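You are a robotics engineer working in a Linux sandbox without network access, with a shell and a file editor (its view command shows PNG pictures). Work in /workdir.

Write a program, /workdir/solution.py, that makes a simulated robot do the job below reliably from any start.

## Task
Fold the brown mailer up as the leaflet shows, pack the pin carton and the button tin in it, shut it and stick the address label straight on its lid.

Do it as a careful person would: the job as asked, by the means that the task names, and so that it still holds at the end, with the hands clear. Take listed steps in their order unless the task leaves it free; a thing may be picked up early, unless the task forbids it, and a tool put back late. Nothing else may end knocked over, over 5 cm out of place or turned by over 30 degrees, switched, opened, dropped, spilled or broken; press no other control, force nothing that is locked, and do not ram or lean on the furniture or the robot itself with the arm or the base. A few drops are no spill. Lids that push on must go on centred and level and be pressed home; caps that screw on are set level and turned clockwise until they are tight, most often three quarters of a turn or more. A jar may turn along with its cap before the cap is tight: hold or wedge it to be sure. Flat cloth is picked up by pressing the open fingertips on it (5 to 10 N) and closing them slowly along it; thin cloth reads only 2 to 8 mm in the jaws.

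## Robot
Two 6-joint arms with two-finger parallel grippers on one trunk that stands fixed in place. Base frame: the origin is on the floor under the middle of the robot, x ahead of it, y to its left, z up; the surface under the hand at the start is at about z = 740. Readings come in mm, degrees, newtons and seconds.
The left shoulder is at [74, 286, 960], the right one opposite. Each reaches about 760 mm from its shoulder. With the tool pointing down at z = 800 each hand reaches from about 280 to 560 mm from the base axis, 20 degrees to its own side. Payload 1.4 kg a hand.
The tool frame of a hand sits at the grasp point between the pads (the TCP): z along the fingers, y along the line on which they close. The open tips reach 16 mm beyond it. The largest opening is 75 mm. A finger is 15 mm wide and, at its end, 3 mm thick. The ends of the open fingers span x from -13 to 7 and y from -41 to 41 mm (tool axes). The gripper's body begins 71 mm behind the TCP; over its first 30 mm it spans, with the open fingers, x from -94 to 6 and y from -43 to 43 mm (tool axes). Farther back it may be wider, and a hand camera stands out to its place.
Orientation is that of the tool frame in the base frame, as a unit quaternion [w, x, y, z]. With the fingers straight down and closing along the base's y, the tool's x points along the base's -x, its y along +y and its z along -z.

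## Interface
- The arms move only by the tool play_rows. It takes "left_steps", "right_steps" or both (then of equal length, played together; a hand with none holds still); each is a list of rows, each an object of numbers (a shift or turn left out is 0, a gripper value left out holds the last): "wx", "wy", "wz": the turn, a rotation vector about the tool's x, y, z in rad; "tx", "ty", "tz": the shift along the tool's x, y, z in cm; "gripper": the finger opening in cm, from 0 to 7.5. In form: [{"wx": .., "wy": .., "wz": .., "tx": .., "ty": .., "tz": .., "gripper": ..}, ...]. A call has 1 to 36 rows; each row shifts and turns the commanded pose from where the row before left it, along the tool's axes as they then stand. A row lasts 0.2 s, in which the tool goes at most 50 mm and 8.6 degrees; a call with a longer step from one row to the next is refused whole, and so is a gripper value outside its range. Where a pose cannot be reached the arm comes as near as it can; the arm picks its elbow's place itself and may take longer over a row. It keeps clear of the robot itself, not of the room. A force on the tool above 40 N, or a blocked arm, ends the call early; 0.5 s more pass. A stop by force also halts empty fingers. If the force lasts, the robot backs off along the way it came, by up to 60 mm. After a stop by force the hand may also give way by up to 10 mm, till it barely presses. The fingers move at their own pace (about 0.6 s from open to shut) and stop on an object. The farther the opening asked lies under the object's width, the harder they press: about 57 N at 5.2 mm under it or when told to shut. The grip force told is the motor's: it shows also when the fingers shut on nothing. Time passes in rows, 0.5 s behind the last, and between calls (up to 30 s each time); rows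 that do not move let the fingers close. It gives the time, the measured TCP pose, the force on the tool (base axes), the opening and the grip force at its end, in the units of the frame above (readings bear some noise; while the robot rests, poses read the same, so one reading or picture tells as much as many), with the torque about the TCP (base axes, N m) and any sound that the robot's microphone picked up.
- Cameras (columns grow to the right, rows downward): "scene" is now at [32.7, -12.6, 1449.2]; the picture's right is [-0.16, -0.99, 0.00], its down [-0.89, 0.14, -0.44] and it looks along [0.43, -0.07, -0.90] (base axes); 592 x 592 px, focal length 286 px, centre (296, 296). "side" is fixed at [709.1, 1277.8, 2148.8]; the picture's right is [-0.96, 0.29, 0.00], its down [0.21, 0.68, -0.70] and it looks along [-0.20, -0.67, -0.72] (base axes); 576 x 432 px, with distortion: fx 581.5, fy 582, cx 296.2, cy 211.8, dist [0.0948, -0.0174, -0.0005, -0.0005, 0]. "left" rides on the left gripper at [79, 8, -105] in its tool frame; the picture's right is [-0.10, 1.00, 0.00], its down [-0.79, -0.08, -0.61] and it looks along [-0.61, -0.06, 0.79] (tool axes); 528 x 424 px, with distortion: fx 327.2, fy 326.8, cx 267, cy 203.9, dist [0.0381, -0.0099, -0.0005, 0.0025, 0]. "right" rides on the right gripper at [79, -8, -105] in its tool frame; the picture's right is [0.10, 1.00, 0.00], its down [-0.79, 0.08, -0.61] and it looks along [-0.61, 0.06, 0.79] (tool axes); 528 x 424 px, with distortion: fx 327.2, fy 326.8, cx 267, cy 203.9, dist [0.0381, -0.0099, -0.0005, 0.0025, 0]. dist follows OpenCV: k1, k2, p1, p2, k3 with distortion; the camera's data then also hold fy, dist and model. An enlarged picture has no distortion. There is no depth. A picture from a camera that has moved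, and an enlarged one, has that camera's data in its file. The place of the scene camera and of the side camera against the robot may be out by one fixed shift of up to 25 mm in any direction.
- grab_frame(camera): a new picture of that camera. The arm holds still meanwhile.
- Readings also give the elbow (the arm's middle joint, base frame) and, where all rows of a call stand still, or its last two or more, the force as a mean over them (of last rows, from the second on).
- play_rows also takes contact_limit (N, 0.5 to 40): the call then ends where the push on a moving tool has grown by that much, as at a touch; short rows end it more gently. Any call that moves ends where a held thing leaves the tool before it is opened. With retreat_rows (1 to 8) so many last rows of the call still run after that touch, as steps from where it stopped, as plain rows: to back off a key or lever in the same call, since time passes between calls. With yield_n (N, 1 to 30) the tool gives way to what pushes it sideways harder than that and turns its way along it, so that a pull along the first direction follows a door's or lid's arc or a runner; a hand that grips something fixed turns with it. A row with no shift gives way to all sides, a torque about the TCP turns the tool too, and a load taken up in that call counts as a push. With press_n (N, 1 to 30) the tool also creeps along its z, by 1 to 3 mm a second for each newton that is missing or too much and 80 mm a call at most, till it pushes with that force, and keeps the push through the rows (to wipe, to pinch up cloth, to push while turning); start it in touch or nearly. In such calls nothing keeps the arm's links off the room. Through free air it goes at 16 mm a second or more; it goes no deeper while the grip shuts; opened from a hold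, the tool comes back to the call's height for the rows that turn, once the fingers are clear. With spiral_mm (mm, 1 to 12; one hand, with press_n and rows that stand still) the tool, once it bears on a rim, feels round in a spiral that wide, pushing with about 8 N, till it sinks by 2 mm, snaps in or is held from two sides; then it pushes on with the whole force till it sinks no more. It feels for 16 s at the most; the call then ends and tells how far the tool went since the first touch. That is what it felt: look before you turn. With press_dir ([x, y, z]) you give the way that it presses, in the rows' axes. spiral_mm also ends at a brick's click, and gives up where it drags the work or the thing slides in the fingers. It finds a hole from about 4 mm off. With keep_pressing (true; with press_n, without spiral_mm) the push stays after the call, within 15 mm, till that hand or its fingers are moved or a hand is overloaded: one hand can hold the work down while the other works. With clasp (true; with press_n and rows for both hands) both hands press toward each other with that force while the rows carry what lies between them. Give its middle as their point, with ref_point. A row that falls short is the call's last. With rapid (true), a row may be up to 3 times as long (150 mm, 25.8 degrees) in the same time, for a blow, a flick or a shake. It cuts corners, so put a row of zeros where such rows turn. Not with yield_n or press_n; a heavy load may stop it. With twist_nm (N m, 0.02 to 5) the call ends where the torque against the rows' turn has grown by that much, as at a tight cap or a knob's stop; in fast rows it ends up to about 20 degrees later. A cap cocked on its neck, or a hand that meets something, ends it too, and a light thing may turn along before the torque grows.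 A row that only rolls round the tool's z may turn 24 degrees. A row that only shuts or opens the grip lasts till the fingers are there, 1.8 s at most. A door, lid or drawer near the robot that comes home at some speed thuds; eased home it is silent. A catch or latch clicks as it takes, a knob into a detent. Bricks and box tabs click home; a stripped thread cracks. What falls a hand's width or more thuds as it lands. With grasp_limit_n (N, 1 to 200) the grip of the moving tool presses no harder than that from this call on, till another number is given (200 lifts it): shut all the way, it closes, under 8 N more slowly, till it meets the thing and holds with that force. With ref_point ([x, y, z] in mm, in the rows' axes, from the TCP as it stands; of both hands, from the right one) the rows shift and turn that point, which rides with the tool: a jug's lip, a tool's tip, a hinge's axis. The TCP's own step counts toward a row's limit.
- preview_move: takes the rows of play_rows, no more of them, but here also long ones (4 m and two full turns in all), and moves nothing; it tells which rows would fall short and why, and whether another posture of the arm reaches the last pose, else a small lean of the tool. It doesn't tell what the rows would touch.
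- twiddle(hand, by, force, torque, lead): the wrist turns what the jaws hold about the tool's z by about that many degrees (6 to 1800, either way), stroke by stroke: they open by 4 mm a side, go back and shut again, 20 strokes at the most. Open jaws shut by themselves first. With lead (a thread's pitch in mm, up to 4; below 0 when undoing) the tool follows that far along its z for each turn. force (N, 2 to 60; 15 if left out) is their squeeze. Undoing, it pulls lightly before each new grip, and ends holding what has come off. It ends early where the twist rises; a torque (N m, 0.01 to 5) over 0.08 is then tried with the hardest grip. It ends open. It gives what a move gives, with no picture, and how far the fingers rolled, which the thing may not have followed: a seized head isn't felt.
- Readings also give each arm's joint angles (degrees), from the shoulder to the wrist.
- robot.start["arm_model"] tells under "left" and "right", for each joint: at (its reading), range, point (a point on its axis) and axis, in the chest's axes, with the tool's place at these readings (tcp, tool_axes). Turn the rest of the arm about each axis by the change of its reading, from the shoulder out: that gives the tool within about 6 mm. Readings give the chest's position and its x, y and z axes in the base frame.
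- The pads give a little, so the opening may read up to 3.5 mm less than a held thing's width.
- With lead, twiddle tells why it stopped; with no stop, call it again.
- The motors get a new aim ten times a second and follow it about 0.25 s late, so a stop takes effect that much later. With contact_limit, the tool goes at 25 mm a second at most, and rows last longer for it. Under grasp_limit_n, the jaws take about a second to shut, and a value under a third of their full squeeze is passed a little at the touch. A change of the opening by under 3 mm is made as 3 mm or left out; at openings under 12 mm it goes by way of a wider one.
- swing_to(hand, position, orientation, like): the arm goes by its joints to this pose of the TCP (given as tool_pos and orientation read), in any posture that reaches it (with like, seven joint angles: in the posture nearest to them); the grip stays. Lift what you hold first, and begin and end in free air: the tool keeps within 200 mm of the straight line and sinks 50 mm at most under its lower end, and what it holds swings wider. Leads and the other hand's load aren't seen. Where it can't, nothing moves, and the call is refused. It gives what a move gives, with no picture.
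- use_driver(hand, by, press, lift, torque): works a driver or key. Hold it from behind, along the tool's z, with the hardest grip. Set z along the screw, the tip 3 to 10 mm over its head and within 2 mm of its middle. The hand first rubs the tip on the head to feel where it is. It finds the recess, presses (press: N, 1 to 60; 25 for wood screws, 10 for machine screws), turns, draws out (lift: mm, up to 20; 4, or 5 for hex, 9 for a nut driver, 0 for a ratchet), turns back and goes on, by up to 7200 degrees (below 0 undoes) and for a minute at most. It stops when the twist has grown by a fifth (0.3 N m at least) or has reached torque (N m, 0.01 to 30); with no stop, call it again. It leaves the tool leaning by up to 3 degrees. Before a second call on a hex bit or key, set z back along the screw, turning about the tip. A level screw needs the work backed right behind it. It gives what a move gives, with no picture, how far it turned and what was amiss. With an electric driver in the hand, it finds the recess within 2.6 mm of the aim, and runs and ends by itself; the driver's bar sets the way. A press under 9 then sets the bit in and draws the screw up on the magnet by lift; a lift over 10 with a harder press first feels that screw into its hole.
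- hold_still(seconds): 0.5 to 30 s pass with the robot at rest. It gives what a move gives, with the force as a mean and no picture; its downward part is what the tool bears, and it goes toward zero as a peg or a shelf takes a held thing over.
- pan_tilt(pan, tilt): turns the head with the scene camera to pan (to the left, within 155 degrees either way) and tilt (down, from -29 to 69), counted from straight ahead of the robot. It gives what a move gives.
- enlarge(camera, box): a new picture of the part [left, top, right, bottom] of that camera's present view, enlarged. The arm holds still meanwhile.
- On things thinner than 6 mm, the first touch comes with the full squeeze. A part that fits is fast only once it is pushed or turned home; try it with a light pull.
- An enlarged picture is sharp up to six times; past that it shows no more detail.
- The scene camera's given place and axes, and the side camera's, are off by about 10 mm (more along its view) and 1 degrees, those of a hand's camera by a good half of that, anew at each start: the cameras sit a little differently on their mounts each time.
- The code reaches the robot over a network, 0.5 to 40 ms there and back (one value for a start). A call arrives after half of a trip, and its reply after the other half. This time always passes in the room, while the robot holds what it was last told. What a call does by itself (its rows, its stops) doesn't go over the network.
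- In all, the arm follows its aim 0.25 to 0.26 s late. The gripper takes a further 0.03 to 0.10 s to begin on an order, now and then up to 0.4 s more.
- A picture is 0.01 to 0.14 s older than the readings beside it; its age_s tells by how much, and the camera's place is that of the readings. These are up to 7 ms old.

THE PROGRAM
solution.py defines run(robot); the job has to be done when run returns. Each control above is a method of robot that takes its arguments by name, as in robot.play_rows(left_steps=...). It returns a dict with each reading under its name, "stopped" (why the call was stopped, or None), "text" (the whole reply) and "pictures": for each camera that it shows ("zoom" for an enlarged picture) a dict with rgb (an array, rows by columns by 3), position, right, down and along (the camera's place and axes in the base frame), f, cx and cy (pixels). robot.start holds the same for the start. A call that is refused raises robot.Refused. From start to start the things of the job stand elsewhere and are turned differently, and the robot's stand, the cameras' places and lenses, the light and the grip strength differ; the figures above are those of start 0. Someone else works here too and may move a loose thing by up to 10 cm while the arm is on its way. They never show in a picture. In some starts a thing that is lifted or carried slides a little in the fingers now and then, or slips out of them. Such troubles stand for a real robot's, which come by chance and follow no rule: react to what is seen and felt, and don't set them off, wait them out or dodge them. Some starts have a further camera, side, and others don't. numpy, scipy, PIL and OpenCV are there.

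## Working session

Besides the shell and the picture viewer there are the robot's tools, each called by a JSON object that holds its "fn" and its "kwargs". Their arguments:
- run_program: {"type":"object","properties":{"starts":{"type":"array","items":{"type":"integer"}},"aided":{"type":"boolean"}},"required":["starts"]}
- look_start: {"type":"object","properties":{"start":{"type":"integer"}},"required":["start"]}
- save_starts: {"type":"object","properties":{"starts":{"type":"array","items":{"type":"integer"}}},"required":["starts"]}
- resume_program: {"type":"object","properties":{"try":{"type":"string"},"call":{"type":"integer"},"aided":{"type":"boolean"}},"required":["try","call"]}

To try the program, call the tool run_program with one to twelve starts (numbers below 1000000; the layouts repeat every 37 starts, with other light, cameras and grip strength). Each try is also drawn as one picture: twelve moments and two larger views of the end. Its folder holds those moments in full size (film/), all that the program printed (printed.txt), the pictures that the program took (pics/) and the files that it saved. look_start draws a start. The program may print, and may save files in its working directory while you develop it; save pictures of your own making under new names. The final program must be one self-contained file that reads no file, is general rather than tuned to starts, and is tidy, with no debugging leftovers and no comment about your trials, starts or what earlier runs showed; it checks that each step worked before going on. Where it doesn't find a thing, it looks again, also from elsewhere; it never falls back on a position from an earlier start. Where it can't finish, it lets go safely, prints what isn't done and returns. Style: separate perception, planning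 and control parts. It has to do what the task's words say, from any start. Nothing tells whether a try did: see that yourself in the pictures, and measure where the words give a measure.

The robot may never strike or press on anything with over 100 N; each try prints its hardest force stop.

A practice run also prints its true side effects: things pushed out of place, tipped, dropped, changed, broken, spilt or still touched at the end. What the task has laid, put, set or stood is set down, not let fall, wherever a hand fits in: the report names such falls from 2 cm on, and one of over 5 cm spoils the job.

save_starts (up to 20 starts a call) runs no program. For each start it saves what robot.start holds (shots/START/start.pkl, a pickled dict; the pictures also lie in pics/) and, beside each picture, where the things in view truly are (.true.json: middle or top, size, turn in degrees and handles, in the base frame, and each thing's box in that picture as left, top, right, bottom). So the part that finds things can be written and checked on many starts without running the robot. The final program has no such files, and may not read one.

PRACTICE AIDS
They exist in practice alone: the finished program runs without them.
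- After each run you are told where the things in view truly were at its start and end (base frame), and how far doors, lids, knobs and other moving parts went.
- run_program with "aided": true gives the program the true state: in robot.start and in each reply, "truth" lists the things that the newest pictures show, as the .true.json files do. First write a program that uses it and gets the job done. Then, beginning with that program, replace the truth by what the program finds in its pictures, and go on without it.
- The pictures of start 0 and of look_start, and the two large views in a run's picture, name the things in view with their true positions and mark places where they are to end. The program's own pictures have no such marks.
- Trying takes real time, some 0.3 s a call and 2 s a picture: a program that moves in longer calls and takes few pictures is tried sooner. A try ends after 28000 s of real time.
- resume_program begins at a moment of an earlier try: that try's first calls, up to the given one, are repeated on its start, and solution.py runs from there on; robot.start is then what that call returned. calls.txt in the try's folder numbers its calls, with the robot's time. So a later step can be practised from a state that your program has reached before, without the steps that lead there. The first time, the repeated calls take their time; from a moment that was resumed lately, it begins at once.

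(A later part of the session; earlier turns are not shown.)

```bash
cd /workdir && cat src/d_plan.py
```

```text
# =========================================================================== planning: room and reach

Step = namedtuple("Step", "pose opening pace wait squeeze force foot exact shape",
                  defaults=(15, 0, 200, None, TIP, False, None))
Step.__doc__ = """A tool pose, reached at pace (mm a row) and kept for wait (s).

The tool exerts force with its point foot; shape is the mailer as it then is.
"""
Plan = namedtuple("Plan", "arm stroke helper hold")
Option = namedtuple("Option", "arm stroke balls held score")
Lead = namedtuple("Lead", "arm spot poses balls merit")


class Stroke:
    """What one hand does, against the mailer's base: it comes to the first step, works, and leaves."""

    def __init__(self, work, leave, footing=(), touches=(), merit=0):
        self.work, self.leave, self.touches, self.merit = work, leave, touches, merit
        self.steps = work + leave
        self.footing = np.reshape(footing, (-1, 3))
        self.poses = np.array([step.pose for step in self.steps])
        self.openings = np.array([step.opening for step in self.steps], float)
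        self.forces = np.array([0 if step.force is None else norm(step.force) for step in self.steps])

    @cached_property
    def swept(self):
        """Points above the table through which those corners of the mailer go that the stroke moves."""
        corners = np.array([step.shape.own_corners for step in self.work if step.shape] or [np.zeros((1, 3))])
        return corners[(corners[..., 2] > 20) & (norm(corners - corners[0]) > 10)]

    def room(self, balls, mailer):
        """Least room between an arm's balls at each step and those panels that they are not to touch."""
        shapes, least, touched = [step.shape or mailer for step in self.steps], 500, among(self.touches)
        for shape in set(shapes):
            room = shape.distances(balls[[each is shape for each in shapes]]) - Arm.RADII[:balls.shape[1]]
            room[touched | shape.flat, :, Arm.FINGERS] = least
            least = min(least, room.min())
        return least

    def folds_into(self, balls):
        """Whether the stroke takes a panel to where the other arm stands."""
        return any((step.shape.distances(balls) - Arm.RADII)[:, Arm.BEHIND_HAND].min() < 1 for step in self.work if step.shape)


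def roomy(strokes, mailer, least=2):
    """Those strokes in which the hand keeps clear of the mailer; more room is a merit."""
    kept = []
    for stroke in strokes:
        room = stroke.room(Arm.hand_balls(stroke.poses, stroke.openings), mailer)
        if room >= least:
            stroke.merit += 2 * min(room, 10) + min(room, 22)
            kept.append(stroke)
    return kept


def clearance(balls, solids):
    """For each row of an arm's balls, the room between them and the nearest solid."""
    return np.min([(solid.distance(balls) - Arm.RADII).min(1) for solid in solids], 0)


def apart(balls, others, part=Arm.WHOLE):
    """For each row of an arm's balls, the room between them and the other arm."""
    balls, others, radii = balls[..., part, :], others[..., part, :], Arm.RADII[part]
    squares = (balls ** 2).sum(-1)[..., None] + (others ** 2).sum(-1)[..., None, :] - 2 * balls @ others.swapaxes(-1, -2)
    return (np.sqrt(np.abs(squares)) - radii[:, None] - radii).min((-1, -2))


def height(balls, part):
    return (balls[:, part, 2] - Arm.RADII[part]).min(1) - TABLE


def sweep(arm, start, end, mm=40, degrees=7):
    """Rows of a straight move in joint space."""
    T = linkage(np.linspace(start, end, 21), arm.side)[0]
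    far, angle = gap(T[:-1], T[1:])
    count = int(max(1, np.ceil(20 * max(far.max() / mm, angle.max() / degrees))))
    return np.linspace(start, end, count + 1)[1:]


def akin(places, place, mm):
    """Which places of the mailer lie within so many mm of a place, and within a quarter as many degrees."""
    return (norm((places - place)[:, :2]) < mm) & (abs(wrap(places[:, 2] - place[2])) < mm / 4)


def open_route(lengths, is_open):
    """The legs of the shortest route from node 0 to node 1; only legs that come into question are tested."""
    tested = set()
    for _ in range(600):
        cost, before = dijkstra(lengths, indices=1, return_predecessors=True)
        if not np.isfinite(cost[0]):
            break
        legs = [(0, before[0])]
        while legs[-1][1] != 1:
            legs.append((legs[-1][1], before[legs[-1][1]]))
        for a, b in legs:
            if (a, b) not in tested and not is_open(a, b):
                lengths[a, b] = lengths[b, a] = 0
                break
            tested.add((a, b))
        else:
            return legs
    return None


class Planner:
    """Chooses hands, strokes, ways through free air, and places for the mailer."""

    HANDY = np.array([430, 0, -90])  # the place of the mailer that suits both hands best

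    def __init__(self, world, arms):
        self.world, self.arms = world, arms
        self.random = np.random.default_rng(0)
        self.busy = set()  # the arms that hold or press on something
        self.whim = 0  # how much merit may be given up for doing a thing in another way
        self.shunned = []  # places to which the hands have failed to slide the mailer

    def other(self, arm):
        return next(each for each in self.arms if each is not arm)

    def room(self, balls, spare=(), force=0):
        """Room of an arm's balls from the robot's body, from the arm itself and from the things beside the mailer.

        For each newton of force the arm is aimed a millimetre off, and the robot keeps that aim clear of its body.
        """
        things = [solid for name, solid in self.world.things.items() if name not in spare]
        own = norm(balls[:, Arm.HAND, None] - balls[:, None, Arm.UPPER]) - Arm.RADII[Arm.HAND, None] - 66
        return np.min([clearance(balls, things) - 6, clearance(balls, BODY) - 3 - force, own.min((1, 2))], 0)

    def path(self, arm, goal, opening, load=None):
        """Rows that take an arm through free air to the joint readings goal; load holds points of what it carries."""
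        others, mailer = self.other(arm).standing, self.world.mailer

        def room(rows):
            balls = arm.balls(rows, opening)
            rooms = [self.room(balls), apart(balls, others) - 10, height(balls, Arm.WHOLE)]
            if mailer:
                rooms.append(clearance(balls, [mailer]))
            if load is not None:
                carried = np.array([apply(T, load) for T in arm.pose_at(rows)])
                rooms += [solid.distance(carried).min(1) for solid in (mailer, *self.world.things.values())]
            return np.array(rooms), balls[:, 0]

        ends, tips = room(np.array([arm.aim, goal]))
        if ends[1, 1] < 0:
            raise Trouble(f"the {self.other(arm).hand} arm is in the way")

        def free(rows, least):
            left, tip = room(rows)
            return (left >= np.minimum(least, (ends[:, None] - 3 + 0.1 * norm(tip[:, None] - tips)).min(2))).all(0)

        if free(sweep(arm, arm.aim, goal, 15, 5), 25).all():
            return sweep(arm, arm.aim, goal)
        for least, count in ((25, 40), (18, 150), (10, 300)):
            stations = self.stations(arm, goal, count)
            nodes = np.vstack([arm.aim, goal, stations[free(stations, least)]])
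            lengths = norm((nodes[:, None] - nodes) * [3, 3, 3, 1.5, 1.5, 1]) ** 1.15 + 0.2
            route = open_route(lengths, lambda a, b: free(sweep(arm, nodes[a], nodes[b], 15, 5), least).all())
            if route:
                return np.vstack([sweep(arm, nodes[a], nodes[b]) for a, b in route])
        raise Trouble(f"no free way for the {arm.hand} arm")

    def stations(self, arm, goal, count):
        """Postures by way of which an arm may go to goal."""
        ends = np.array([arm.aim, goal])
        between_ends = arm.aim + self.random.uniform(0, 1, (count, 1)) * (goal - arm.aim)
        raised = frame(self.random.uniform([-130, -150, 0], [100, 150, 220], (count, 3))) @ arm.pose_at(between_ends)
        withdrawn = [frame(up * EZ) @ T @ frame(-back * EZ) for T in arm.pose_at(ends)
                     for up, back in ((40, 0), (100, 0), (180, 0), (0, 50), (0, 110), (70, 70))]
        rows, slack = arm.reach(np.vstack([raised, withdrawn]))
        nearby = (ends + self.random.normal(0, 0.25, (count // 2, 2, 6))).reshape(-1, 6)
        return np.vstack([rows[slack > 3], np.clip(nearby, LOW + 0.06, HIGH - 0.06), self.parked(arm)])

    @staticmethod
    def parked(arm):
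        return arm.reach(frame([250, 440 * arm.side, 1010], attitude(15 * arm.side)))[0]

    def outlooks(self, arm, point, attitudes, distances):
        """Those postures in free air from which an arm's camera sees a point, and the way from the point to the camera."""
        poses = np.array([looking_at(point, R, distance) for R in attitudes for distance in distances])
        rows, slack = arm.reach(poses)
        balls, mailer = arm.balls(rows, 75), self.world.mailer
        room = np.minimum(self.room(balls), height(balls, Arm.WHOLE) - 70)
        if mailer:
            room = np.minimum(room, clearance(balls, [mailer]))
        if self.other(arm) in self.busy:
            room = np.minimum(room, apart(balls, self.other(arm).standing) - 10)
        free = (slack > 5) & (room > 35)
        return rows[free], (poses[free] @ arm.mount)[:, :3, 3] - point

    def vantage(self, arm, aside=0):
        """The posture in which an arm's camera overlooks the mailer from the arm's own side."""
        corners = self.world.mailer.corners if self.world.mailer else np.array([[450, 0, TABLE]])
        middle = (corners.min(0) + corners.max(0)) / 2 - np.ptp(corners[:, 2]) / 8 * EZ
        attitudes = [attitude(-arm.side * heading, pitch) for heading in range(0, 111, 10) for pitch in range(5, 46, 5)]
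        for share in (0, 0.4, 1):
            rows, ways = self.outlooks(arm, middle + share * ([460, 120 * arm.side, TABLE] - middle), attitudes, (360, 410, 460, 510))
            if len(rows):
                return rows[norm(ways - turn(EZ, -arm.side * (65 + aside)) @ [-330, 0, 350]).argmin()]
        raise Trouble(f"the {arm.hand} camera cannot be brought to overlook the mailer")

    def close_looks(self, arm, point, distances):
        """Postures from which an arm's camera sees a point, and for each how many degrees it looks off the vertical."""
        attitudes = [attitude(bearing(point - arm.shoulder) + heading, pitch, roll)
                     for heading, pitch, roll in product(range(-100, 101, 20), range(-36, 37, 12), range(-30, 31, 15))]
        rows, ways = self.outlooks(arm, point, attitudes, distances)
        if not len(rows):
            raise Trouble(f"the {arm.hand} camera cannot be brought to look closely")
        return rows, np.degrees(np.arccos(unit(ways)[:, 2]))

    def looks_down(self, arm, point, distances):
        """Two unlike postures from which an arm's camera sees a point from nearly straight above."""
        rows, slants = self.close_looks(arm, point, distances)
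        first = rows[(slants + 4 * norm(rows - arm.aim)).argmin()]
        return first, rows[(slants - 12 * norm(rows - first)).argmin()]

    def round_trip(self, arm, point, count):
        """Postures as unlike each other as may be, from which an arm's camera sees a point."""
        rows, slants = self.close_looks(arm, point, (280, 380))
        chosen, rows = [rows[slants.argmin()]], rows[slants < 56]
        while len(chosen) < count:
            chosen.append(rows[norm(rows[:, None] - chosen).min(1).argmax()])
        trip, chosen = [chosen[0]], chosen[1:] + [self.vantage(arm)]
        while chosen:
            trip.append(chosen.pop(norm(chosen - trip[-1]).argmin()))
        return trip

    @staticmethod
    def slack(arm, stroke, bases):
        """Degrees that an arm keeps from its limits in a stroke, for each frame of the mailer's base."""
        rows, slack = arm.reach(bases[:, None] @ stroke.poses, exact=False)
        jumps = np.abs(np.diff(rows, axis=1)).max((1, 2)) > 1.3
        return np.where(jumps, -1, slack.min(1))

    def try_stroke(self, arm, stroke, base, margin, spare=()):
        """The arm's balls through a stroke, or None if it would run into something."""
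        if (self.world.on_table(apply(base, stroke.footing)) < 8 + margin).any():
            return None
        solids = BODY + [solid for name, solid in self.world.things.items() if name not in ITEMS]
        if any((solid.distance(apply(base, stroke.swept)) < 10).any() for solid in solids):
            return None
        balls = arm.balls(arm.reach(base @ stroke.poses, exact=False)[0], stroke.openings)
        if self.room(balls, spare, stroke.forces).min() < 6 + margin or height(balls, Arm.BEHIND_FINGERS).min() < 3:
            return None
        if height(balls, Arm.WHOLE).min() < -5:
            return None
        return balls if stroke.room(apply(inverse(base), balls), self.world.mailer) >= 1 else None

    def choose(self, strokes, holds, bases, margin=0, spare=(), arms=None):
        """The first of the bases at which one of the strokes can be done, and the best plan for it there.

        The other hand does one of the holds meanwhile, unless that is None.
        """
        def ranked(options, arms=None):
            pairs = list(product(arms or self.arms, options))
            slack = np.array([self.slack(arm, stroke, bases) for arm, stroke in pairs]).reshape(-1, len(bases))
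            merit = np.array([stroke.merit + self.random.uniform(0, self.whim) for _, stroke in pairs])[:, None]
            return pairs, np.where(slack > 2.5 + margin / 4, np.minimum(slack, 20) + merit, -np.inf)

        def fitting(pairs, scores, base):
            for i in np.argsort(-scores)[:np.isfinite(scores).sum()]:
                balls = self.try_stroke(*pairs[i], base, margin, spare)
                if balls is not None:
                    yield Option(*pairs[i], balls, balls[len(pairs[i][1].work) - 1], scores[i])

        if not strokes or holds == []:
            return None, None
        pairs, scores = ranked(strokes, arms)
        indices = np.flatnonzero(np.isfinite(scores).any(0))
        bases, scores = bases[indices], scores[:, indices]
        helping, help_scores = ranked(holds) if holds and len(bases) else (None, None)
        for k, base in enumerate(bases):
            workers = list(islice(fitting(pairs, scores[:, k], base), 24 if holds else 1))
            if workers and not holds:
                return indices[k], Plan(workers[0].arm, workers[0].stroke, None, None)
            helpers = workers and [each for each in fitting(helping, help_scores[:, k], base)
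                                   if not workers[0].stroke.folds_into(apply(inverse(base), each.held))]
            plan = helpers and self.team(workers, helpers, 18 + margin / 2)
            if plan:
                return indices[k], plan
        return None, None

    @staticmethod
    def team(workers, helpers, least):
        """The best plan in which a working and a holding arm keep at least so far apart."""
        best, most = None, -np.inf
        held = np.array([each.held for each in helpers])[:, None]
        for worker in workers:
            others = np.flatnonzero([each.arm is not worker.arm for each in helpers])
            for i, rough in zip(others, apart(worker.balls[::2], held[others], Arm.FEW).min(1)):
                score = worker.score + helpers[i].score
                if rough > least and score + min(rough, 40) > most:
                    room = apart(worker.balls, held[i]).min()
                    if room > least and score + min(room, 40) > most:
                        best, most = Plan(*worker[:2], *helpers[i][:2]), score + min(room, 40)
        return best

    def here(self, strokes, holds=None, **options):
        return self.choose(strokes, holds, self.world.mailer.base[None], **options)[1]

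    def slides(self):
        """Places to which the mailer can be slid, what it costs to get there, and the place before each."""
        mailer = self.world.mailer
        axes = [np.arange(250, 620, 20), np.arange(-320, 380, 20), np.arange(0, 360, 10.0)]
        places = np.stack(np.meshgrid(*axes, indexing="ij"), -1)
        index = np.arange(places.size // 3).reshape(places.shape[:3])
        places = places.reshape(-1, 3)
        start = (norm((places - mailer.place)[:, :2]) + abs(wrap(places[:, 2] - mailer.place[2]))).argmin()

        cell, corner = 4, np.array([-100, -800, 0])
        floor = np.stack(np.meshgrid(np.arange(300), np.arange(400), 0, indexing="ij"), -1)[:, :, 0] * cell + corner
        floor = floor + (TABLE + 5) * EZ
        free = np.min([solid.distance(floor) for solid in self.world.things.values()] + [norm(floor[..., :2]) - 60], 0)
        rim = np.vstack([apply(mailer.folded(name), np.vstack([hull, along_outline(hull, 30, 10)[0]]))
                         for name, hull in HULLS.items()])
        turned = rim @ turn(EZ, axes[2]).transpose(0, 2, 1)
        spots = (places[::len(axes[2]), None, None, :2] + turned[..., :2]).reshape(len(places), -1, 2)
        cells = np.clip(np.round((spots - corner[:2]) / cell).astype(int), 0, [299, 399])
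        room = free[cells[..., 0], cells[..., 1]].min(1)
        room = np.minimum(room, np.where(rim[:, 2] > 25, spots[..., 0] - 165, 500).min(1))
        support = np.minimum(self.world.on_table(places), self.world.on_table(spots.mean(1))) - 35
        room = np.minimum(room, support)
        for place in self.shunned:
            room = np.minimum(room, np.where(akin(places, place, 45), 4, 500))
        toll = 1 + (np.maximum(30 - room, 0) / 8) ** 2 + 20 * np.maximum(4 - room, 0)

        sources, targets, costs = [], [], []
        for dx, dy, dyaw in product((-1, 0, 1), repeat=3):
            a = index[max(0, -dx):len(axes[0]) - max(0, dx), max(0, -dy):len(axes[1]) - max(0, dy)].ravel()
            b = np.roll(index, (-dx, -dy, -dyaw), (0, 1, 2)).ravel()[a]
            sources.append(a), targets.append(b)
            costs.append(norm(np.array([20 * dx, 20 * dy, 20 * dyaw])) * (toll[a] + toll[b]) / 2)
        graph = coo_matrix((np.concatenate(costs), (np.concatenate(sources), np.concatenate(targets))))
        cost, before = dijkstra(graph.tocsr(), indices=start, return_predecessors=True)
        corners = level_frame(places, 0)[:, :2] @ np.c_[HULLS["base"], np.ones(4)].T
        steady = self.world.on_table(corners.transpose(0, 2, 1)).min(1) > 0
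        return places, np.where(steady & (room > 10), cost, np.inf), before

    def route(self, strokes, holds=None, away=0, **options):
        """Places through which the mailer is slid, at least so far away, to where one of the strokes can be done."""
        places, cost, before = self.slides()
        cost = cost + 2 * np.hypot(norm(places[:, :2] - self.HANDY[:2]), 6 * wrap(places[:, 2] - self.HANDY[2]))
        cost[akin(places, self.world.mailer.place, away)] = np.inf
        order = np.argsort(cost)[:min(3000, np.isfinite(cost).sum())]
        for margin, first in product((12, 4), range(0, len(order), 200)):
            chunk = order[first:first + 200]
            found, _ = self.choose(strokes, holds, level_frame(places[chunk], TABLE + CARD / 2), margin, **options)
            if found is not None:
                nodes = [chunk[found]]
                while before[nodes[-1]] >= 0:
                    nodes.append(before[nodes[-1]])
                route = np.vstack([self.world.mailer.place, places[nodes[-2::-1] or nodes]])
                route[:, 2] = np.unwrap(route[:, 2], period=360)
                route[1:-1] = (route[:-2] + 2 * route[1:-1] + route[2:]) / 4
                return route
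        return None

    def leads(self, arm, bases):
        """Ways in which a hand's shut fingertips can stay on a spot of the mailer while that goes through some frames.

        Fingers that are pushed at the wrong slant dig in like a chisel, so they have to yield upward all the way.
        """
        (mailer, spots), leads, back = firm_spots(self.world.mailer), [], np.linalg.inv(bases)[:, None]
        for spot, aside, pitch, roll in product(spots, (0, -35, 35, -70, 70), (7, 21, 34), (0, -22, 22)):
            points = bases[:, :3] @ np.r_[spot, 1]
            poses = tool_at(points, attitude(bearing(points - arm.shoulder) + aside, pitch, roll), lowest_corner(pitch))
            rows, slack = arm.reach(poses, exact=False)
            softness = arm.softness(rows, unit(np.gradient(points, axis=0)))
            count = leading((self.world.on_table(points) > 20) & (slack > 6) & (softness > 0.33))
            for above in (frame(4 * EZ) @ poses, hovering(poses)):
                if count > 1:
                    lifted, slack = arm.reach(above[:count], exact=False)
                    balls = arm.balls(lifted, 0)
                    against = (back[:count, :, :3, :3] @ balls[..., None])[..., 0] + back[:count, :, :3, 3]
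                    free = (mailer.distances(against) - Arm.RADII)[~mailer.flat].min((0, 2), initial=50) > 8
                    count = leading(free & (slack > 6) & (self.room(balls, force=12) > 8) & (height(balls, Arm.BEHIND_FINGERS) > 30))
            if count > 1:
                merit = min(softness[:count].min(), 1) + self.random.uniform(0, self.whim / 5)
                leads.append(Lead(arm, spot, poses[:count], arm.balls(rows[:count], 0), merit))
        return leads

    def tow(self, route):
        """How one hand leads the mailer as far as it can along a route, and where that ends."""
        bases, best, score = level_frame(route, TABLE + CARD / 2), (None, None), 2
        for arm, grip in product(self.arms, handles(self.world.mailer)):
            slack = self.slack(arm, grip, bases)
            count = leading([self.try_stroke(arm, grip, base, 0) is not None for base in bases[:leading(slack > 3)]])
            if count > 1 and count + min(slack[:count].min(), 20) / 40 > score:
                score = count + min(slack[:count].min(), 20) / 40
                best = Plan(arm, towing(grip, inverse(bases[0]) @ bases[:count]), None, None), route[count - 1]
        return best

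    def drag(self, route):
        """How both hands slide the mailer as far as they can along a route, as a stroke for each, and where that ends."""
        def worth(pair, count):
            return count + min(norm(pair[0].spot - pair[1].spot), 300) / 80 + pair[0].merit + pair[1].merit

        bases, best, score = level_frame(route, TABLE + CARD / 2), None, 0
        pairs = [(pair, min(len(lead.poses) for lead in pair)) for pair in product(*(self.leads(arm, bases) for arm in self.arms))
                 if norm(pair[0].spot - pair[1].spot) > 115]
        for pair, most in sorted(pairs, key=lambda each: -worth(*each)):
            if worth(pair, most) + 0.5 <= score:
                break
            room = apart(pair[0].balls[:most], pair[1].balls[:most])
            count = leading(room > 35 + self.whim)
            if count > 1 and worth(pair, count) + min(room[:count].min() / 200, 0.5) > score:
                best, score = (pair, count), worth(pair, count) + min(room[:count].min() / 200, 0.5)
        if best is None:
            return None, None
        pair, count = best
        return {lead.arm: dragging(inverse(bases[0]) @ lead.poses[:count]) for lead in pair}, route[count - 1]

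    def fetch(self, name):
        """A plan that slides an item to where it is easier to pick up, and the shift that it makes."""
        world, item = self.world, self.world.things[name]
        rim = apply(item.T, np.vstack([item.outline, along_outline(item.outline, 20)[0]]))

        def room(shift):
            points = rim + shift
            rooms = [solid.distance(points).min() for each, solid in world.things.items() if each != name]
            return min(rooms + [world.mailer.distance(points).min(), world.on_table(points.mean(0)) - 10])

        def cost(shift):
            far = norm((item.T[:3, 3] + shift - self.arms[0].shoulder)[:2])
            return abs(far - 390) + 0.3 * norm(shift) + 2 * max(0, 50 - room(shift))

        shifts = [length * turn(EZ, angle)[:, 0] for length in (40, 80, 120, 160) for angle in range(0, 360, 20)]
        for shift in sorted(shifts, key=cost):
            if all(room(shift * share) > min(12, room(0 * shift) - 1) for share in np.linspace(0.1, 1, 10)):
                plan = self.here(item_slides(world.mailer, item, shift), spare=[name])
                if plan:
                    return plan, shift
        raise Trouble(f"the {name} is out of reach")
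```

```bash
cd /workdir && cat src/e_strokes.py
```

```text
# =========================================================================== planning: the strokes

# Where along its crease, and how far out, a flat flap has a free edge.
EDGES = {"front": list(product((-65, -35, 35, 65), [57.6])), "back": [(-102, 55.5), (102, 55.5)]}
# Where along its crease and how far out a raised flap can be pinched, with the hand's heading and pitch.
EAR_GRIPS = [(x, 38, heading, pitch) for x, heading in ((-124, 0), (124, 180)) for pitch in (46, 50, 53)]
GRIPS = {"front": [(x, 32 + pitch / 5, heading, pitch) for x, heading, pitch in product((-52, -30, 0, 30, 52), (0, 180), (0, 22, 35, 45))] + EAR_GRIPS,
         "back": list(product((-112, 112), [122], (0, 180), (10, 28, 45))),
         **dict.fromkeys(("innerL", "innerR"), list(product((-22, 0, 22), [32], (0, 180), (0, 15, 30, 45, 58))))}


def sprung_back(degrees):
    """What a crease keeps of a fold at which it was held for some seconds."""
    return max(0, 0.62 * (degrees - 14))


def lowest_corner(pitch, y=0.0):
    """Point of a fingertip that touches first."""
    return TIP + [np.clip(pitch, -6.5, 6.5), y, 0]


def over_flap(degrees, radius, x=0.0):
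    """Point of a crease's frame that lies on the flap when it is folded that far."""
    return np.array([x, radius * cosd(degrees), radius * sind(degrees)])


def presses(mailer, within, force=18):
    """Ways to hold the mailer down with the fingertips; it turns the less the nearer to its middle they are."""
    spots = mirrored([(50, -15), (50, 15), (128, -25), (128, 0), (128, 25), (180, 0)]) + [(0, y) for y in (-70, 0, 80, 150)]
    blank, strokes = Mailer(mailer.place), []
    for (x, y), heading, pitch in product(spots, range(0, 360, 20), (8, 22, 36)):
        R, tip = attitude(heading, pitch), lowest_corner(pitch)
        if abs(x) < within and blank.distances(np.array([x, y, 0]))[mailer.flat].min() <= 0:
            def at(z, pace, back=0):
                return Step(tool_at(np.array([x, y, z]) - back * R[:, 2], R, tip), 0, pace, shape=mailer)
            above, on = at(25, 25, 50), at(1, 5)
            strokes.append(Stroke([above, at(14, 20), on, on._replace(force=-force * EZ, foot=tip)],
                                  [on, at(12, 8), above], [x, y, 0], (), -np.hypot(x, y) / 3))
    return roomy(strokes, mailer, 6)


def side_grips(mailer, held=None):
    """Ways to hold the mailer by a finished side wall, in another shape if that is given."""
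    strokes, held = [], held or mailer
    for (letter, x), heading, pitch in product((("L", -89.9), ("R", 89.9)), (90, -90), (0, 15, 28, 40)):
        if mailer.side_is_home(letter) and mailer["tuck"] < 25:
            R = attitude(heading, pitch)
            above, on = (tool_at(np.array([x, -10, 34]) - back * R[:, 2], R) for back in (85, 0))
            tipped = held.folded("base") @ on
            foot = apply(inverse(tipped), [93.3 * np.sign(held["heel"]), 0, 0])
            strokes.append(Stroke([Step(above, 36), Step(on, 36, exact=True), Step(on, 0, wait=0.2),
                                   Step(tipped, 0, force=-4 * EZ, foot=foot, shape=held)],
                                  [Step(on, 0), Step(on, 36, wait=0.2), Step(above, 36)], (), side_panels(letter), 10))
    return roomy(strokes, mailer)


def rim_presses(mailer):
    """Ways to hold the mailer down by the top of a side wall, clear of the lid's wings."""
    strokes = []
    for (letter, x), heading, pitch, lean in product((("L", -89), ("R", 89)), (90, -90), (0, 15, 30, 42), (17, 23)):
        R = turn(EY, lean * np.sign(x)) @ attitude(heading, pitch)
        above, near, on = (Step(tool_at(np.array([x, -18, z]) - back * R[:, 2], R, lowest_corner(pitch)), 0)
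                           for z, back in ((70, 60), (66, 0), (60, 0)))
        work = [above, near._replace(exact=True), on._replace(pace=3), on._replace(pace=5, force=-10 * EZ)]
        strokes.append(Stroke(work, [on._replace(pace=5), near, above], [x, -18, 0], side_panels(letter), -lean))
    return roomy(strokes, mailer.but(lid=60), 1)


def with_holds(mailer, strokes, within=150):
    """The strokes, and the ways in which the other hand can hold the mailer without meeting what they fold."""
    def room(step, shape):
        balls, moved = Arm.hand_balls(step.pose[None], step.opening)[0], gap(shape.frames, mailer.frames)[1] > 0.01
        return np.min(shape.distances(balls)[moved] - Arm.RADII[:len(balls)], initial=500)

    shapes = {step.shape for stroke in strokes[:1] for step in stroke.steps if step.shape}
    holds = side_grips(mailer) + presses(mailer, within)
    return strokes, [hold for hold in holds if all(room(hold.work[-1], shape) > 8 for shape in shapes)]


def firm_spots(mailer):
    """The mailer with its low sides pressed flat, and the points at which it can then be pressed on."""
    low = [name for letter in "LR" if mailer.slope("inner" + letter) < 16 for name in side_panels(letter)[:3]]
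    mailer = mailer.but(**dict.fromkeys(low, 0))
    half = [(62, 0), (122, 0), (182, 0), (115, -80), (115, 80), (45, -80), (45, 100), (100, 170), (40, 235)]
    spots = np.c_[mirrored(half), np.ones(2 * len(half))]
    return mailer, spots[mailer.distances(spots)[mailer.flat].min(0) < 2]


def hovering(poses):
    return frame(25 * EZ) @ poses @ frame(-50 * EZ)


def dragging(poses, force=9):
    """The stroke of one of two hands that slide the mailer; all but the last three steps of its leave are the slide."""
    def at(pose, pull=0):
        return Step(pose, 0, 5 + 6 * np.any(pull), force=force * (TABLE_FRICTION * pull - EZ), foot=lowest_corner(90))
    pulls = unit(np.gradient(poses[:, :3] @ np.r_[TIP, 1], axis=0))
    work = [Step(hovering(poses[0]), 0), Step(frame(14 * EZ) @ poses[0], 0, 20), Step(poses[0], 0, 5), at(poses[0])]
    slide = [at(pose, pull) for pose, pull in zip(poses, pulls)] + [at(poses[-1])]
    return Stroke(work, slide + [Step(frame(6 * EZ) @ poses[-1], 0, 8), Step(hovering(poses[-1]), 0, 25)])


def lid_holds(mailer):
    """Ways to hold the shut mailer under two fingertips."""
    strokes = []
    for heading, pitch in product(range(0, 360, 20), (7, 22, 36)):
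        above, near, on = (Step(tool_at(z * EZ, attitude(heading, pitch), lowest_corner(pitch)), 64, pace)
                           for z, pace in ((115, 15), (68, 15), (58, 4)))
        strokes.append(Stroke([above, near, on, on._replace(force=-7 * EZ)], [on, above], (), ["lid"]))
    return strokes


def handles(mailer):
    """Ways in which one hand can take hold of the mailer to move it."""
    if mailer["lid"] > 85:
        return lid_holds(mailer)
    return wall_holds(mailer, mailer.but(front=max(mailer["front"], 86))) if mailer["front"] > 60 else []


def towing(grip, moves):
    """The stroke of a hand that takes hold of the mailer and leads it through some moves."""
    held = grip.work[-1]._replace(pace=10)
    poses = moves @ held.pose
    if held.opening:
        pulls = TABLE_FRICTION * norm(held.force) * unit(np.gradient(poses[:, :3, 3], axis=0))
        tow = [held._replace(pose=pose, force=held.force + pull) for pose, pull in zip(poses, pulls)]
    else:
        tow = [held._replace(pose=frame(1.5 * EZ) @ pose, force=None) for pose in poses]
    return Stroke(grip.work + tow, [step._replace(pose=moves[-1] @ step.pose) for step in grip.leave])


def lifts(mailer, name, tops=(58, 50, 42, 34)):
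    """Ways to raise a low flap: one fingertip stands at its crease, the other takes its edge, and the hand rolls."""
    C, now = mailer.crease(name), max(mailer[name], 0)
    if name == "back":
        tops = [min(68, 74 - now)]  # with a low back wall the lid's weight would tip the mailer
    else:
        tops = [top for top in tops if sprung_back(now + top) > now + 3]
    strokes = []
    for (x, length), heading, pitch, top in product(EDGES[name], (0, 180), (0, 10, 18), tops):
        span, inner = length * cosd(now) + 2, -cosd(heading) / 2
        if name == "back" and x * inner > 0:
            x += np.sign(x) * 0.6 * now  # a finger widens upward, and must not meet the lid

        def at(roll, z, opening, y=-3):
            R = turn(EX, roll) @ attitude(heading, pitch)
            return C @ tool_at(np.array([x, y, z]), R, lowest_corner(pitch, inner * opening))

        def rolled(roll, press, squeeze, wait=0, share=1):
            return Step(at(roll, 1.4, span), span - 12, 6, wait, squeeze, -press * C[:3, :3] @ [0, 0.1, 1],
                        lowest_corner(pitch, inner * span * share), shape=mailer.but(**{name: now + roll + 3}))
        wide, loose, kept = span + 9, min(75, span + 16), mailer.but(**{name: sprung_back(now + top + 4)})
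        work = [Step(at(-2.8, 60, wide, -6), wide), Step(at(-2.8, 6, wide, -6), wide, 20, exact=True),
                Step(at(-2.8, 1, wide, -6), wide, 3), rolled(-2.8, 20, 14, 0, 0.7)._replace(opening=wide),
                rolled(-2.8, 20, 14, 0.6, 0.7), rolled(0, 18, 14), rolled(3, 17, 14), rolled(min(top - 5, 28), 17, 14),
                rolled((top + min(top, 28)) / 2, 17, 8), rolled(top, 16, 8, 7)]
        rest = max(0, kept[name] - now - 3)
        leave = [rolled(rest, 12, 8), rolled(rest, 4, 200, 0.6)._replace(opening=loose, pose=at(rest, 1.4, loose)),
                 Step(at(rest, 25, loose), loose, 8, shape=kept), Step(at(0, 75, loose), loose, 20, shape=kept)]
        if name == "back":  # a pat on the side wall, in case the mailer has tipped onto its lid
            leave += [Step(at(0, z, 0, -40), 0, pace, shape=kept) for z, pace in ((70, 20), (0, 9), (10, 4), (70, 20))]
        strokes.append(Stroke(work, leave, apply(C, [x, -3, 0]), hanging_on(name), top - pitch / 2))
    return roomy(strokes, mailer)


def front_folds(mailer, tops=(59, 52, 45)):
    """Ways to fold the half raised front wall over: upright fingers shut on it, and the hand rolls."""
    C, strokes = mailer.crease("front"), []
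    for x, heading, pitch, top in product((-60, -25, 25, 60), (0, 180), (0, 12, 24), tops):
        def at(roll, z, opening, y=0, **options):
            tip = lowest_corner(pitch, -cosd(heading) * opening / 2)
            return Step(C @ frame(x * EX, turn(EX, roll)) @ tool_at(np.array([0, y, z]), attitude(heading, pitch), tip), opening, **options)

        def rolled(roll, **options):
            press = np.interp(roll, [0, 45, 59], [1, 3, 7])
            return at(roll, 15, 0, force=-press * EZ, shape=mailer.but(front=90 + roll), **options)
        wide, kept = min(75, 58 * cosd(mailer["front"]) + 24), mailer.but(front=sprung_back(90 + top))
        work = [at(0, 75, wide, -10), at(0, 15, wide, -10, exact=True), at(0, 15, 0, pace=3, wait=0.4, shape=mailer.but(front=90)),
                rolled(top / 2), rolled(top, wait=9)]
        leave = [rolled(top / 2), rolled(0), at(0, 15, 34, -8, shape=kept, wait=0.4), at(0, 75, 34, -8, shape=kept)]
        strokes.append(Stroke(work, leave, apply(C, [x, -3, 0]), hanging_on("front"), 2 * top - pitch / 4))
    return roomy(strokes, mailer)


def pats(mailer):
    """Ways to set the base of a mailer that has tipped onto its lid down again."""
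    level, strokes = mailer.but(rear=0), []
    for x, heading, pitch in product((-175, 175), range(0, 360, 30), (8, 25)):
        high, low = (Step(tool_at(np.array([x, 12, z]), attitude(heading, pitch), lowest_corner(pitch)), 0, 8, shape=level) for z in (75, 0))
        strokes.append(Stroke([high, low._replace(wait=1.5)], [high], [x, 12, 0]))
    return roomy(strokes, mailer, 6)


def gripped(mailer, name):
    """The mailer once a flap is between shut fingers, which cannot lie as low as the flap can."""
    return mailer.but(**{name: mailer[name] + max(0, 33 - mailer.slope(name))})


def pinches(mailer, name, course, way_back, wait=0, press=0):
    """Ways to take a flap by its faces and to lead the mailer through the shapes of a course and of the way back."""
    first = gripped(mailer, name)
    under = 57 * sind(first[name] - mailer[name]) + np.interp(first.slope(name), [33, 70], [7, 12]) + 2 * abs(mailer["heel"])
    nearest = ((under + 3) * cosd(first.slope(name)) + 1 - first.crease(name)[2, 3]) / sind(first.slope(name))
    reach = 120 if any(abs(mailer[each]) > 15 for each in hanging_on(name)[1:] if "ear" in each) else 140
    strokes = []
    for x, radius, heading, pitch in (grip for grip in GRIPS[name] if abs(grip[0]) < reach):
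        radius = max(radius, nearest + 7 * sind(pitch))

        def at(shape, opening, back=0, **options):
            angle = shape[name]
            R = turn(EX, angle - 90) @ attitude(heading, pitch)
            spot = over_flap(angle, radius, x) + over_flap(angle + 90, max(0, opening / 2 - under)) - back * R[:, 2]
            return Step(shape.crease(name) @ tool_at(spot, R), opening, shape=shape, **options)
        work = [at(first, under + 16, 70)._replace(shape=mailer), at(first, under + 16, exact=True), at(first, 0, wait=0.2)]
        work += [at(shape, 0, force=-press * EZ if press else None) for shape in course]
        work[-1] = work[-1]._replace(wait=wait)
        if course[-1]["heel"]:
            work[-1] = work[-1]._replace(foot=apply(inverse(work[-1].pose), [93.3 * np.sign(course[-1]["heel"]), -54, 0]))
        leave = [at(shape, 0) for shape in way_back]
        leave += [leave[-1]._replace(opening=26, wait=0.2), leave[-1]._replace(opening=30, pose=leave[-1].pose @ frame(-70 * EZ))]
        strokes.append(Stroke(work, leave, (), hanging_on(name) if abs(x) > 90 else [name]))
    return roomy(strokes, mailer)


def wall_pushes(mailer, name, top):
    """Ways to push a lifted wall over with the shut fingertips.

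    The back wall is at first pushed by a wing, whose crease would break if it bore more than that first light push.
    To stay upright a wall has to be pressed well past the angle at which its ears meet the side walls.
    """
    now, kept = mailer[name], min(max(sprung_back(top), mailer[name] + 6), 88)
    rising = np.r_[np.arange(now, min(top, 136), 14), [angle for angle in (137, 144) if angle < top], top]
    angles = np.r_[rising, np.arange(min(top - 12, 137), kept, -14), kept]
    shapes, C, last = [mailer.but(**{name: angle}) for angle in angles], mailer.crease(name), len(rising) - 1
    normals = np.array([C[:3, :3] @ over_flap(angle + 90, 1) for angle in angles])
    forces = np.outer(np.interp(angles, [134, 144, 152], [0, 11, 21]), -EZ)
    over, strokes = np.interp(angles, [92, 134], [0, 1]), []
    ends = (-40, 40) if name == "back" else (-68, -24, 24, 68)
    for end, heading, lean, twist in product(ends, range(0, 360, 15), (45, 58, 72), range(0, 360, 30)):
        way = np.array([(105, 124), (78, 108), (76, 98), (40, 47)]) * [np.sign(end), 1] if name == "back" else [(end, 47)] * 4
        xs, outs = (np.interp(angles, [34, 62, 92, 134], column) for column in np.transpose(way))
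        spots = [apply(C, over_flap(*row)) for row in zip(angles, outs, xs)]
        R = attitude(heading, lean + over * (14 - lean)) @ turn(EZ, twist)
        if normals[0] @ R[0, :, 2] < -0.52:
            continue
        depths, tips = np.transpose([sunk(tool_at(spot, each), shape, hanging_on(name)) for spot, each, shape in zip(spots, R, shapes)])
< truncated lines 249-365 >
...f mailer.side_is_home(letter):  # it may stand with its tabs beside their slots
        way = [astride(68, z, 40, 90) for z in (100, 70, 10)]
    home, strokes = mailer.but(**{outer: 90, top: 90, inner: 90}), []
    for pitch in (26, 34, 42):
        def at(x, z, roll, opening, shape=home, press=0, **options):
            R = attitude(90, pitch, side * roll)
            tip = lowest_corner(pitch, side * opening / 2)
            return Step(tool_at(np.array([side * x, -4, z]), R, tip), opening, force=-press * EZ, foot=tip, shape=shape,
                        **options)
        work = [at(*way[0]), at(*way[1], exact=True)] + [at(*row, pace=8) for row in way[2:-1]]
        work += [at(*way[-1], pace=8, wait=1), at(86.9, 12, 0, 6, pace=5, wait=0.2), at(81.9, 12, 0, 16, wait=0.2)]
        for z, snug in ((16, 8), (36, 8), (16, 7.5)):  # sliding down the double wall draws the tabs into their slots
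            x = 89.9 - snug / 2
            work += [at(81.9, z, 0, 16), at(x, z, 0, snug, wait=0.2), at(x, z - 2, 0, snug, press=27, pace=8),
                     at(x, z - 10, 0, snug), at(81.9, z - 5, 0, 16, wait=0.2)]
        leave = [at(58, 16, 0, 60), at(52, 85, 0, 75)]
        strokes.append(Stroke(work, leave, [side * 85, 0, 0], side_panels(letter)))
    return roomy(strokes, mailer), holds


def astride_lid(shape, panel, side, pitch, spot, opening, back=0, **options):
    """A step in which the fingers lie astride a panel of the lid; spot is between their tips, against a wing's crease."""
    R = turn(EX, -90) @ attitude(90 + 90 * side, pitch)
    point = (np.array(spot) + 82.3 * EX) * [side, 1, 1] - back * R[:, 2]
    return Step(shape.folded(panel) @ tool_at(point, R, TIP - 5 * EX), opening, shape=shape, **options)


def wing_folds(mailer, letter):
    """Ways to lay a wing flat on the lid: one fingertip leads it round, the other stays behind the lid, and they shut.

    A crease that is still stiff is first broken in by turning the wing between the fingers.
    """
    name, side = "wing" + letter, 1 if letter == "R" else -1
    soft, broken, over, flat, kept = (mailer.but(**{name: angle}) for angle in (max(mailer[name], 16), 44, 120, 171, 103))
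    strokes = []
    for pitch, y in ((34, 178), (42, 172), (50, 165), (58, 158), (64, 144), (70, 146)):
        def pinching(shape, opening, back=0, **options):
            return astride_lid(shape, name, side, pitch, (26, 168, 0), opening, back, **options)

        def at(shape, off=0, back=0, **options):
            angle, early = shape[name], np.interp(shape[name], [60, 130], [1, 0])
            _, x, z = over_flap(angle, 24 + 11 * early) + over_flap(angle - 90, off + CARD / 2) - max(0, 4 * cosd(angle)) * EZ
            behind = max(np.interp(angle, [100, 125], [13, CARD / 2]) + off / 3, 14 - z)
            spot = x, y + (167 - y) * early, (z - behind) / 2
            return astride_lid(shape, "lid", side, pitch, spot, z + behind, back, **options)
        work = [at(soft, 18, 60), at(soft, 18, exact=True), at(soft, pace=5)]
        if mailer[name] < soft[name]:
            work[:0] = [pinching(mailer, 30, 70), pinching(mailer, 30, exact=True), pinching(mailer, 0, wait=0.4),
                        pinching(broken, 0, wait=1), pinching(soft, 0), pinching(soft, 24, wait=0.4), pinching(soft, 24, 60)]
        work += [at(shape, pace=5, force=shape.folded(name)[:3, 2] * np.interp(shape[name], [50, 120, 140], [3, 1.8, 0]))
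                 for shape in soft.towards(over, 6) + over.towards(flat, 2)]
        work.append(at(flat, wait=6)._replace(opening=0))
        leave = [at(shape, pace=8) for shape in flat.towards(kept, 4)] + [at(kept, 8), at(kept, 12, 60)]
        strokes.append(Stroke(work, leave, (), [name, "lid", "tuck"] if mailer["tuck"] < 15 else [name, "lid"]))
    return roomy(strokes, mailer)


def lid_grips(mailer):
    """Ways to hold the upright lid, and by it the mailer, at a side whose wing is not yet folded."""
    strokes = []
    for (name, side), pitch, y in product((("wingL", -1), ("wingR", 1)), (50, 58, 66), (150, 165)):
        def at(opening, back=0, **options):
            ahead = 49 * sind(max(0, mailer[name])) if opening else 0
            return astride_lid(mailer, "lid", side, pitch, (-20, y, ahead / 2), opening + ahead, back, **options)
        if mailer[name] < 45:
            work, leave = [at(36, 95), at(36, exact=True), at(0, wait=0.4)], [at(30, wait=0.4), at(30, 95)]
            strokes.append(Stroke(work, leave, (), [name, "lid"]))
    return roomy(strokes, mailer)


def tuck_folds(mailer, top):
    """Ways to push the tuck flap over while the other hand keeps the lid upright, or at least the mailer in place."""
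    firm = 5.5 if mailer["tuck"] < 15 else 2.5
    strokes = [stroke for x in (-45, 45) for stroke in pushes(mailer, "tuck", top, (x, 37), 7, firm=firm)]
    return strokes, lid_grips(mailer) or wall_holds(mailer, mailer)


def tuck_ins(mailer):
    """Ways to lower the lid astride its front crease; the leading fingertip guides the tuck flap behind the front wall.

    The trailing fingertip first loads the lid's spring, so that the lid does not give way when the flap is bent.
    """
    lid, tuck, strokes = mailer["lid"], mailer["tuck"], []
    for heading, pitch, slant in product((0, 180), (10, 25, 40, 50), (8, 18)):
        def step(shape, spot, finger, opening, roll=0, pace=5, **options):
            tip = lowest_corner(pitch, -finger * cosd(heading) * opening / 2)
            R = turn(EX, roll) @ attitude(heading, pitch)
            return Step(tool_at(spot + 10 * cosd(heading) * EX, R, tip), opening, pace, foot=tip, shape=shape, **options)

        def lowering(lid, tuck=tuck, out=199, off=0, up=0, roll=0, push=0, **options):
            shape = mailer.but(lid=lid, tuck=tuck)
            spot = apply(shape.folded("lid"), [0, out, -CARD / 2 - off]) + up * EZ
            return step(shape, spot, -1, 75, roll, 7, force=push * shape.folded("lid")[:3, 2], **options)

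        def guiding(lid, tuck, radius, push=0, **options):
            shape, roll = mailer.but(lid=lid, tuck=tuck), np.interp(tuck, [36, 60, 100], [-12, 0, slant])
            spot = apply(shape.folded("tuck"), [0, 216.6 + radius, -CARD / 2])
            force = shape.folded("tuck")[:3, 2] * max(0, tuck - mailer["tuck"]) / 20 + shape.folded("lid")[:3, 2] * push
            opening = min(75, (radius * sind(tuck) + CARD) / cosd(lid - roll))
            return step(shape, spot, 1, opening, roll, 4, force=force, **options)._replace(foot=TIP)
        work = [lowering(lid, off=8, up=60), lowering(lid, off=8, exact=True)]
        work += [lowering(angle, roll=roll, push=1.3) for angle, roll in zip(np.linspace(lid, 52, 4), (0, 0, -5, -10))]
        work += [guiding(52, angle, 38) for angle in (36, 55, 72, 88, 104)]
        work += [guiding(53, 112, 36, wait=0.6), guiding(62, 113, 31, 1), guiding(71, 110, 23, 2), guiding(78, 103, 17, 2.5, wait=0.6)]
        work += [lowering(80, 96, 186, push=2, wait=0.4), lowering(91, 88, 194, push=3),
                 lowering(91, 88, 194, push=8, wait=4)]
        leave = [lowering(91, 88, 194), lowering(91, 88, 194, up=70)]
        strokes.append(Stroke(work, leave, [0, -30, 0], ["lid", "tuck"], slant / 2))
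    return roomy(strokes, mailer), rim_presses(mailer)


def lid_raisings(mailer):
    """Ways to bend a half shut lid back by the edge of its flap, so that it has the spring again that tucking in needs."""
    strokes = []
    for heading, pitch in product((0, 180), (10, 25, 40, 55)):
        def at(lid, off=0, up=0, **options):
            shape = mailer.but(lid=lid)
            spot = apply(shape.folded("tuck"), [0, 268.7, 0]) + [0, -6 - off, up - 16]
            return Step(tool_at(spot, attitude(heading, pitch)), 0, 8, shape=shape, **options)
        work = [at(mailer["lid"], 14, 50), at(mailer["lid"], 14)]
        work += [at(lid, force=1.5 * EY) for lid in np.linspace(mailer["lid"], -22, 7)]
        leave = [work[-1]._replace(wait=5), at(-8), at(2, 8), at(2, 14, 50)]
        strokes.append(Stroke(work, leave, (), ["tuck"]))
    return roomy(strokes, mailer), rim_presses(mailer)


def lid_presses(mailer):
    """Ways to press the lid home."""
    shut, strokes = mailer.but(lid=91, tuck=89), []
    for heading, pitch in product(range(0, 360, 30), (10, 25)):
        def at(shape, up=0, **options):
            spot = apply(shape.folded("lid"), [0, 200, -CARD / 2]) + up * EZ
            return Step(tool_at(spot, attitude(heading, pitch), lowest_corner(pitch)), 0, 6, shape=shape, **options)
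        work = [at(mailer, 60), at(mailer, 10)] + [at(shape) for shape in mailer.towards(shut, 3)]
        strokes.append(Stroke(work + [at(shut, force=-14 * EZ, wait=8)], [at(shut), at(shut, 70)], [0, -34, 0], ["lid"]))
    return roomy(strokes, mailer)


ITEM_PITCHES = (27, 31, 35)  # slants at which the hand fits between the mailer's front and its lid


def item_grip(pitch, heading=0):
    """Tool frame, against an item's middle, in which the fingers lie against its long sides."""
    return tool_at(np.array([-5 * cosd(heading), 0, -4.5]), attitude(heading, pitch), lowest_corner(pitch))


def item_load(name, grip):
    """The lower corners of a held item, against the tool."""
    return apply(inverse(grip), rectangle(*ITEMS[name]) - ITEM_HEIGHT / 2 * EZ)


def item_picks(mailer, item, pitch, squeeze):
    """Ways to pick an item up by its long sides."""
    strokes, T = [], inverse(mailer.base) @ item.T
    for heading in (0, 180):
        def at(up, opening, **options):
            return Step(frame(up * EZ) @ T @ item_grip(pitch, heading), opening, squeeze=squeeze, **options)
        work = [at(60, 75), at(24, 75, exact=True), at(0, 75, pace=6, wait=0.2), at(0, 0, wait=1.6)]
        strokes.append(Stroke(work, [at(22, 0, pace=6)]))
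    return strokes


def item_drops(mailer, name, grip, squeeze, x, floor=0):
    """Ways to set a held item down lengthwise in the mailer, on a floor of that height."""
    strokes, width = [], ITEMS[name][1]
    for yaw in (90, -90):
        def at(up, opening=0, aside=0, **options):
            spot = [x - aside * np.sign(x), 2.5 - max(0, up - 70) / 2, CARD / 2 + ITEM_HEIGHT / 2 + floor + up]
            return Step(frame(spot, turn(EZ, yaw)) @ grip, opening or width, squeeze=squeeze, **options)
        work = [at(95), at(66, exact=True), at(10, pace=8), at(-1, pace=3)]
        strokes.append(Stroke(work, [at(0, width + 7, 1, wait=0.6), at(24, width + 7, 1, pace=6), at(95, width + 7, 8)], [x, 0, 0],
                              side_panels("R" if x > 0 else "L")))
    return roomy(strokes, mailer)


def item_slides(mailer, item, shift):
    """Ways to slide an item over the table under two fingertips."""
    strokes, T = [], inverse(mailer.base)
    for heading, pitch in product(range(0, 360, 30), (7, 25, 42)):
        def at(share, up, press=0, pull=0, pace=8):
            tip, force = lowest_corner(pitch), press * (pull * unit(shift) - EZ)
            pose = tool_at(item.T[:3, 3] + share * shift + (ITEM_HEIGHT / 2 + up) * EZ, attitude(heading, pitch), tip)
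            return Step(T @ pose, 24, pace, force=T[:3, :3] @ force, foot=tip)
        work = [at(0, 50), at(0, 8)._replace(exact=True), at(0, 0, 4, pace=3), at(0, 0, 4, 0.5), at(1, 0, 4, 0.5), at(1, 0, 4)]
        strokes.append(Stroke(work, [at(1, 0), at(1, 50)]))
    return strokes


LABEL_FREE = 73  # how far the label stands out of the fingers
LABEL_GRIPS = list(product((0, -15, 15, -30, 30, -45, 45), (1, -1)))  # degrees off the label's length, and which finger is on top


def label_grip(along, up, dip, swing, flip):
    """Tool frame, against the flat label, that holds its near end dipping towards the far end."""
    return tool_at(np.array([18 * sind(swing), along, up]), turn(EX, -dip) @ turn(EZ, swing) @ np.c_[flip * EX, -flip * EZ, EY])


def peeled(length, dip, *grip):
    """Tool frame at which so much of the label is off what it sticks to."""
    return label_grip(LABEL[1] / 2 - LABEL_FREE + length * (1 - cosd(dip)), length * sind(dip), dip, *grip)


def label_picks(mailer, label, grip):
    """Ways to lift the end of the label that stands out of its feeder, to shut on it, and to peel it off."""
    strokes, T = [], inverse(mailer.base) @ label
    for dip in (20, 32, 44, 54, 62):
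        def at(length, opening, back=0, **options):
            return Step(T @ peeled(length, dip, *grip) @ frame(-back * EZ), opening, **options)
        work = [at(0, 30, 45), at(0, 30, 18, exact=True), at(0, 30, pace=5, exact=True),
                at(11, 26, pace=3), at(17, 12, pace=2, wait=0.4), at(17, 0, wait=1.2)]
        strokes.append(Stroke(work, [at(length, 0, pace=4) for length in (80, 110)], merit=-abs(dip - 35) / 2))
    return strokes


def label_seat(mailer):
    """Frame of the label on the lid, as on the leaflet."""
    return mailer.folded("lid") @ frame([20, 165.5, -CARD / 2], turn(EX, 180))


def label_lays(mailer, grip, merit):
    """Ways to roll the label onto the lid from its far end on."""
    strokes = []
    for dip in (24, 32, 40, 48, 56):
        def at(pose, opening=0, shift=(0, 0, 0), **options):
            return Step(label_seat(mailer) @ frame(shift) @ pose @ frame(-grip[1] * opening / 2 * EY), opening, **options)
        first = label_grip(LABEL[1] / 2 - LABEL_FREE * cosd(dip + 6), LABEL_FREE * sind(dip + 6), dip, *grip)
        work = [at(first, shift=40 * EZ), at(first, shift=7 * EZ, exact=True), at(first, pace=2)]
        work += [at(peeled(length, dip, *grip), pace=4) for length in (60, 35, 14)]
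        leave = [at(peeled(14, dip, *grip), 14, (0, -back, up), pace=pace, wait=wait)
                 for back, up, pace, wait in ((0, 0, 2, 0.8), (24, 0, 2, 0), (50, 30, 8, 0))]
        strokes.append(Stroke(work, leave, (), ["lid"], merit - dip / 2 - abs(grip[0]) / 2))
    return strokes


def squaring(mailer, label):
    """The move that brings the far edge of a label that is held over the lid level, and square above its place."""
    seat, end = mailer.base @ label_seat(mailer), LABEL[1] / 2 * EY
    shift = (apply(seat, end) - apply(label, end)) * [1, 1, 0]
    return twist_about(apply(label, end), np.r_[np.cross(label[:3, 0], seat[:3, 0]), shift])


def label_dabs(mailer, spots):
    """Ways to press the label on at some spots, one after the other."""
    strokes = []
    for heading, pitch in product(range(0, 360, 20), (15, 30, 45)):
        def at(spot, up, **options):
            pose = tool_at(apply(label_seat(mailer), [*spot, up]), attitude(heading, pitch), lowest_corner(pitch))
            return Step(pose, 0, 6, **options)
        work = [at(spots[0], 50)]
        for spot in spots:
            work += [at(spot, 8), at(spot, 0), at(spot, 0, force=-7 * EZ, wait=0.2), at(spot, 0), at(spot, 8)]
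        strokes.append(Stroke(work[:-2], work[-2:] + [at(spots[-1], 50)], (), ["lid"]))
    return strokes
```

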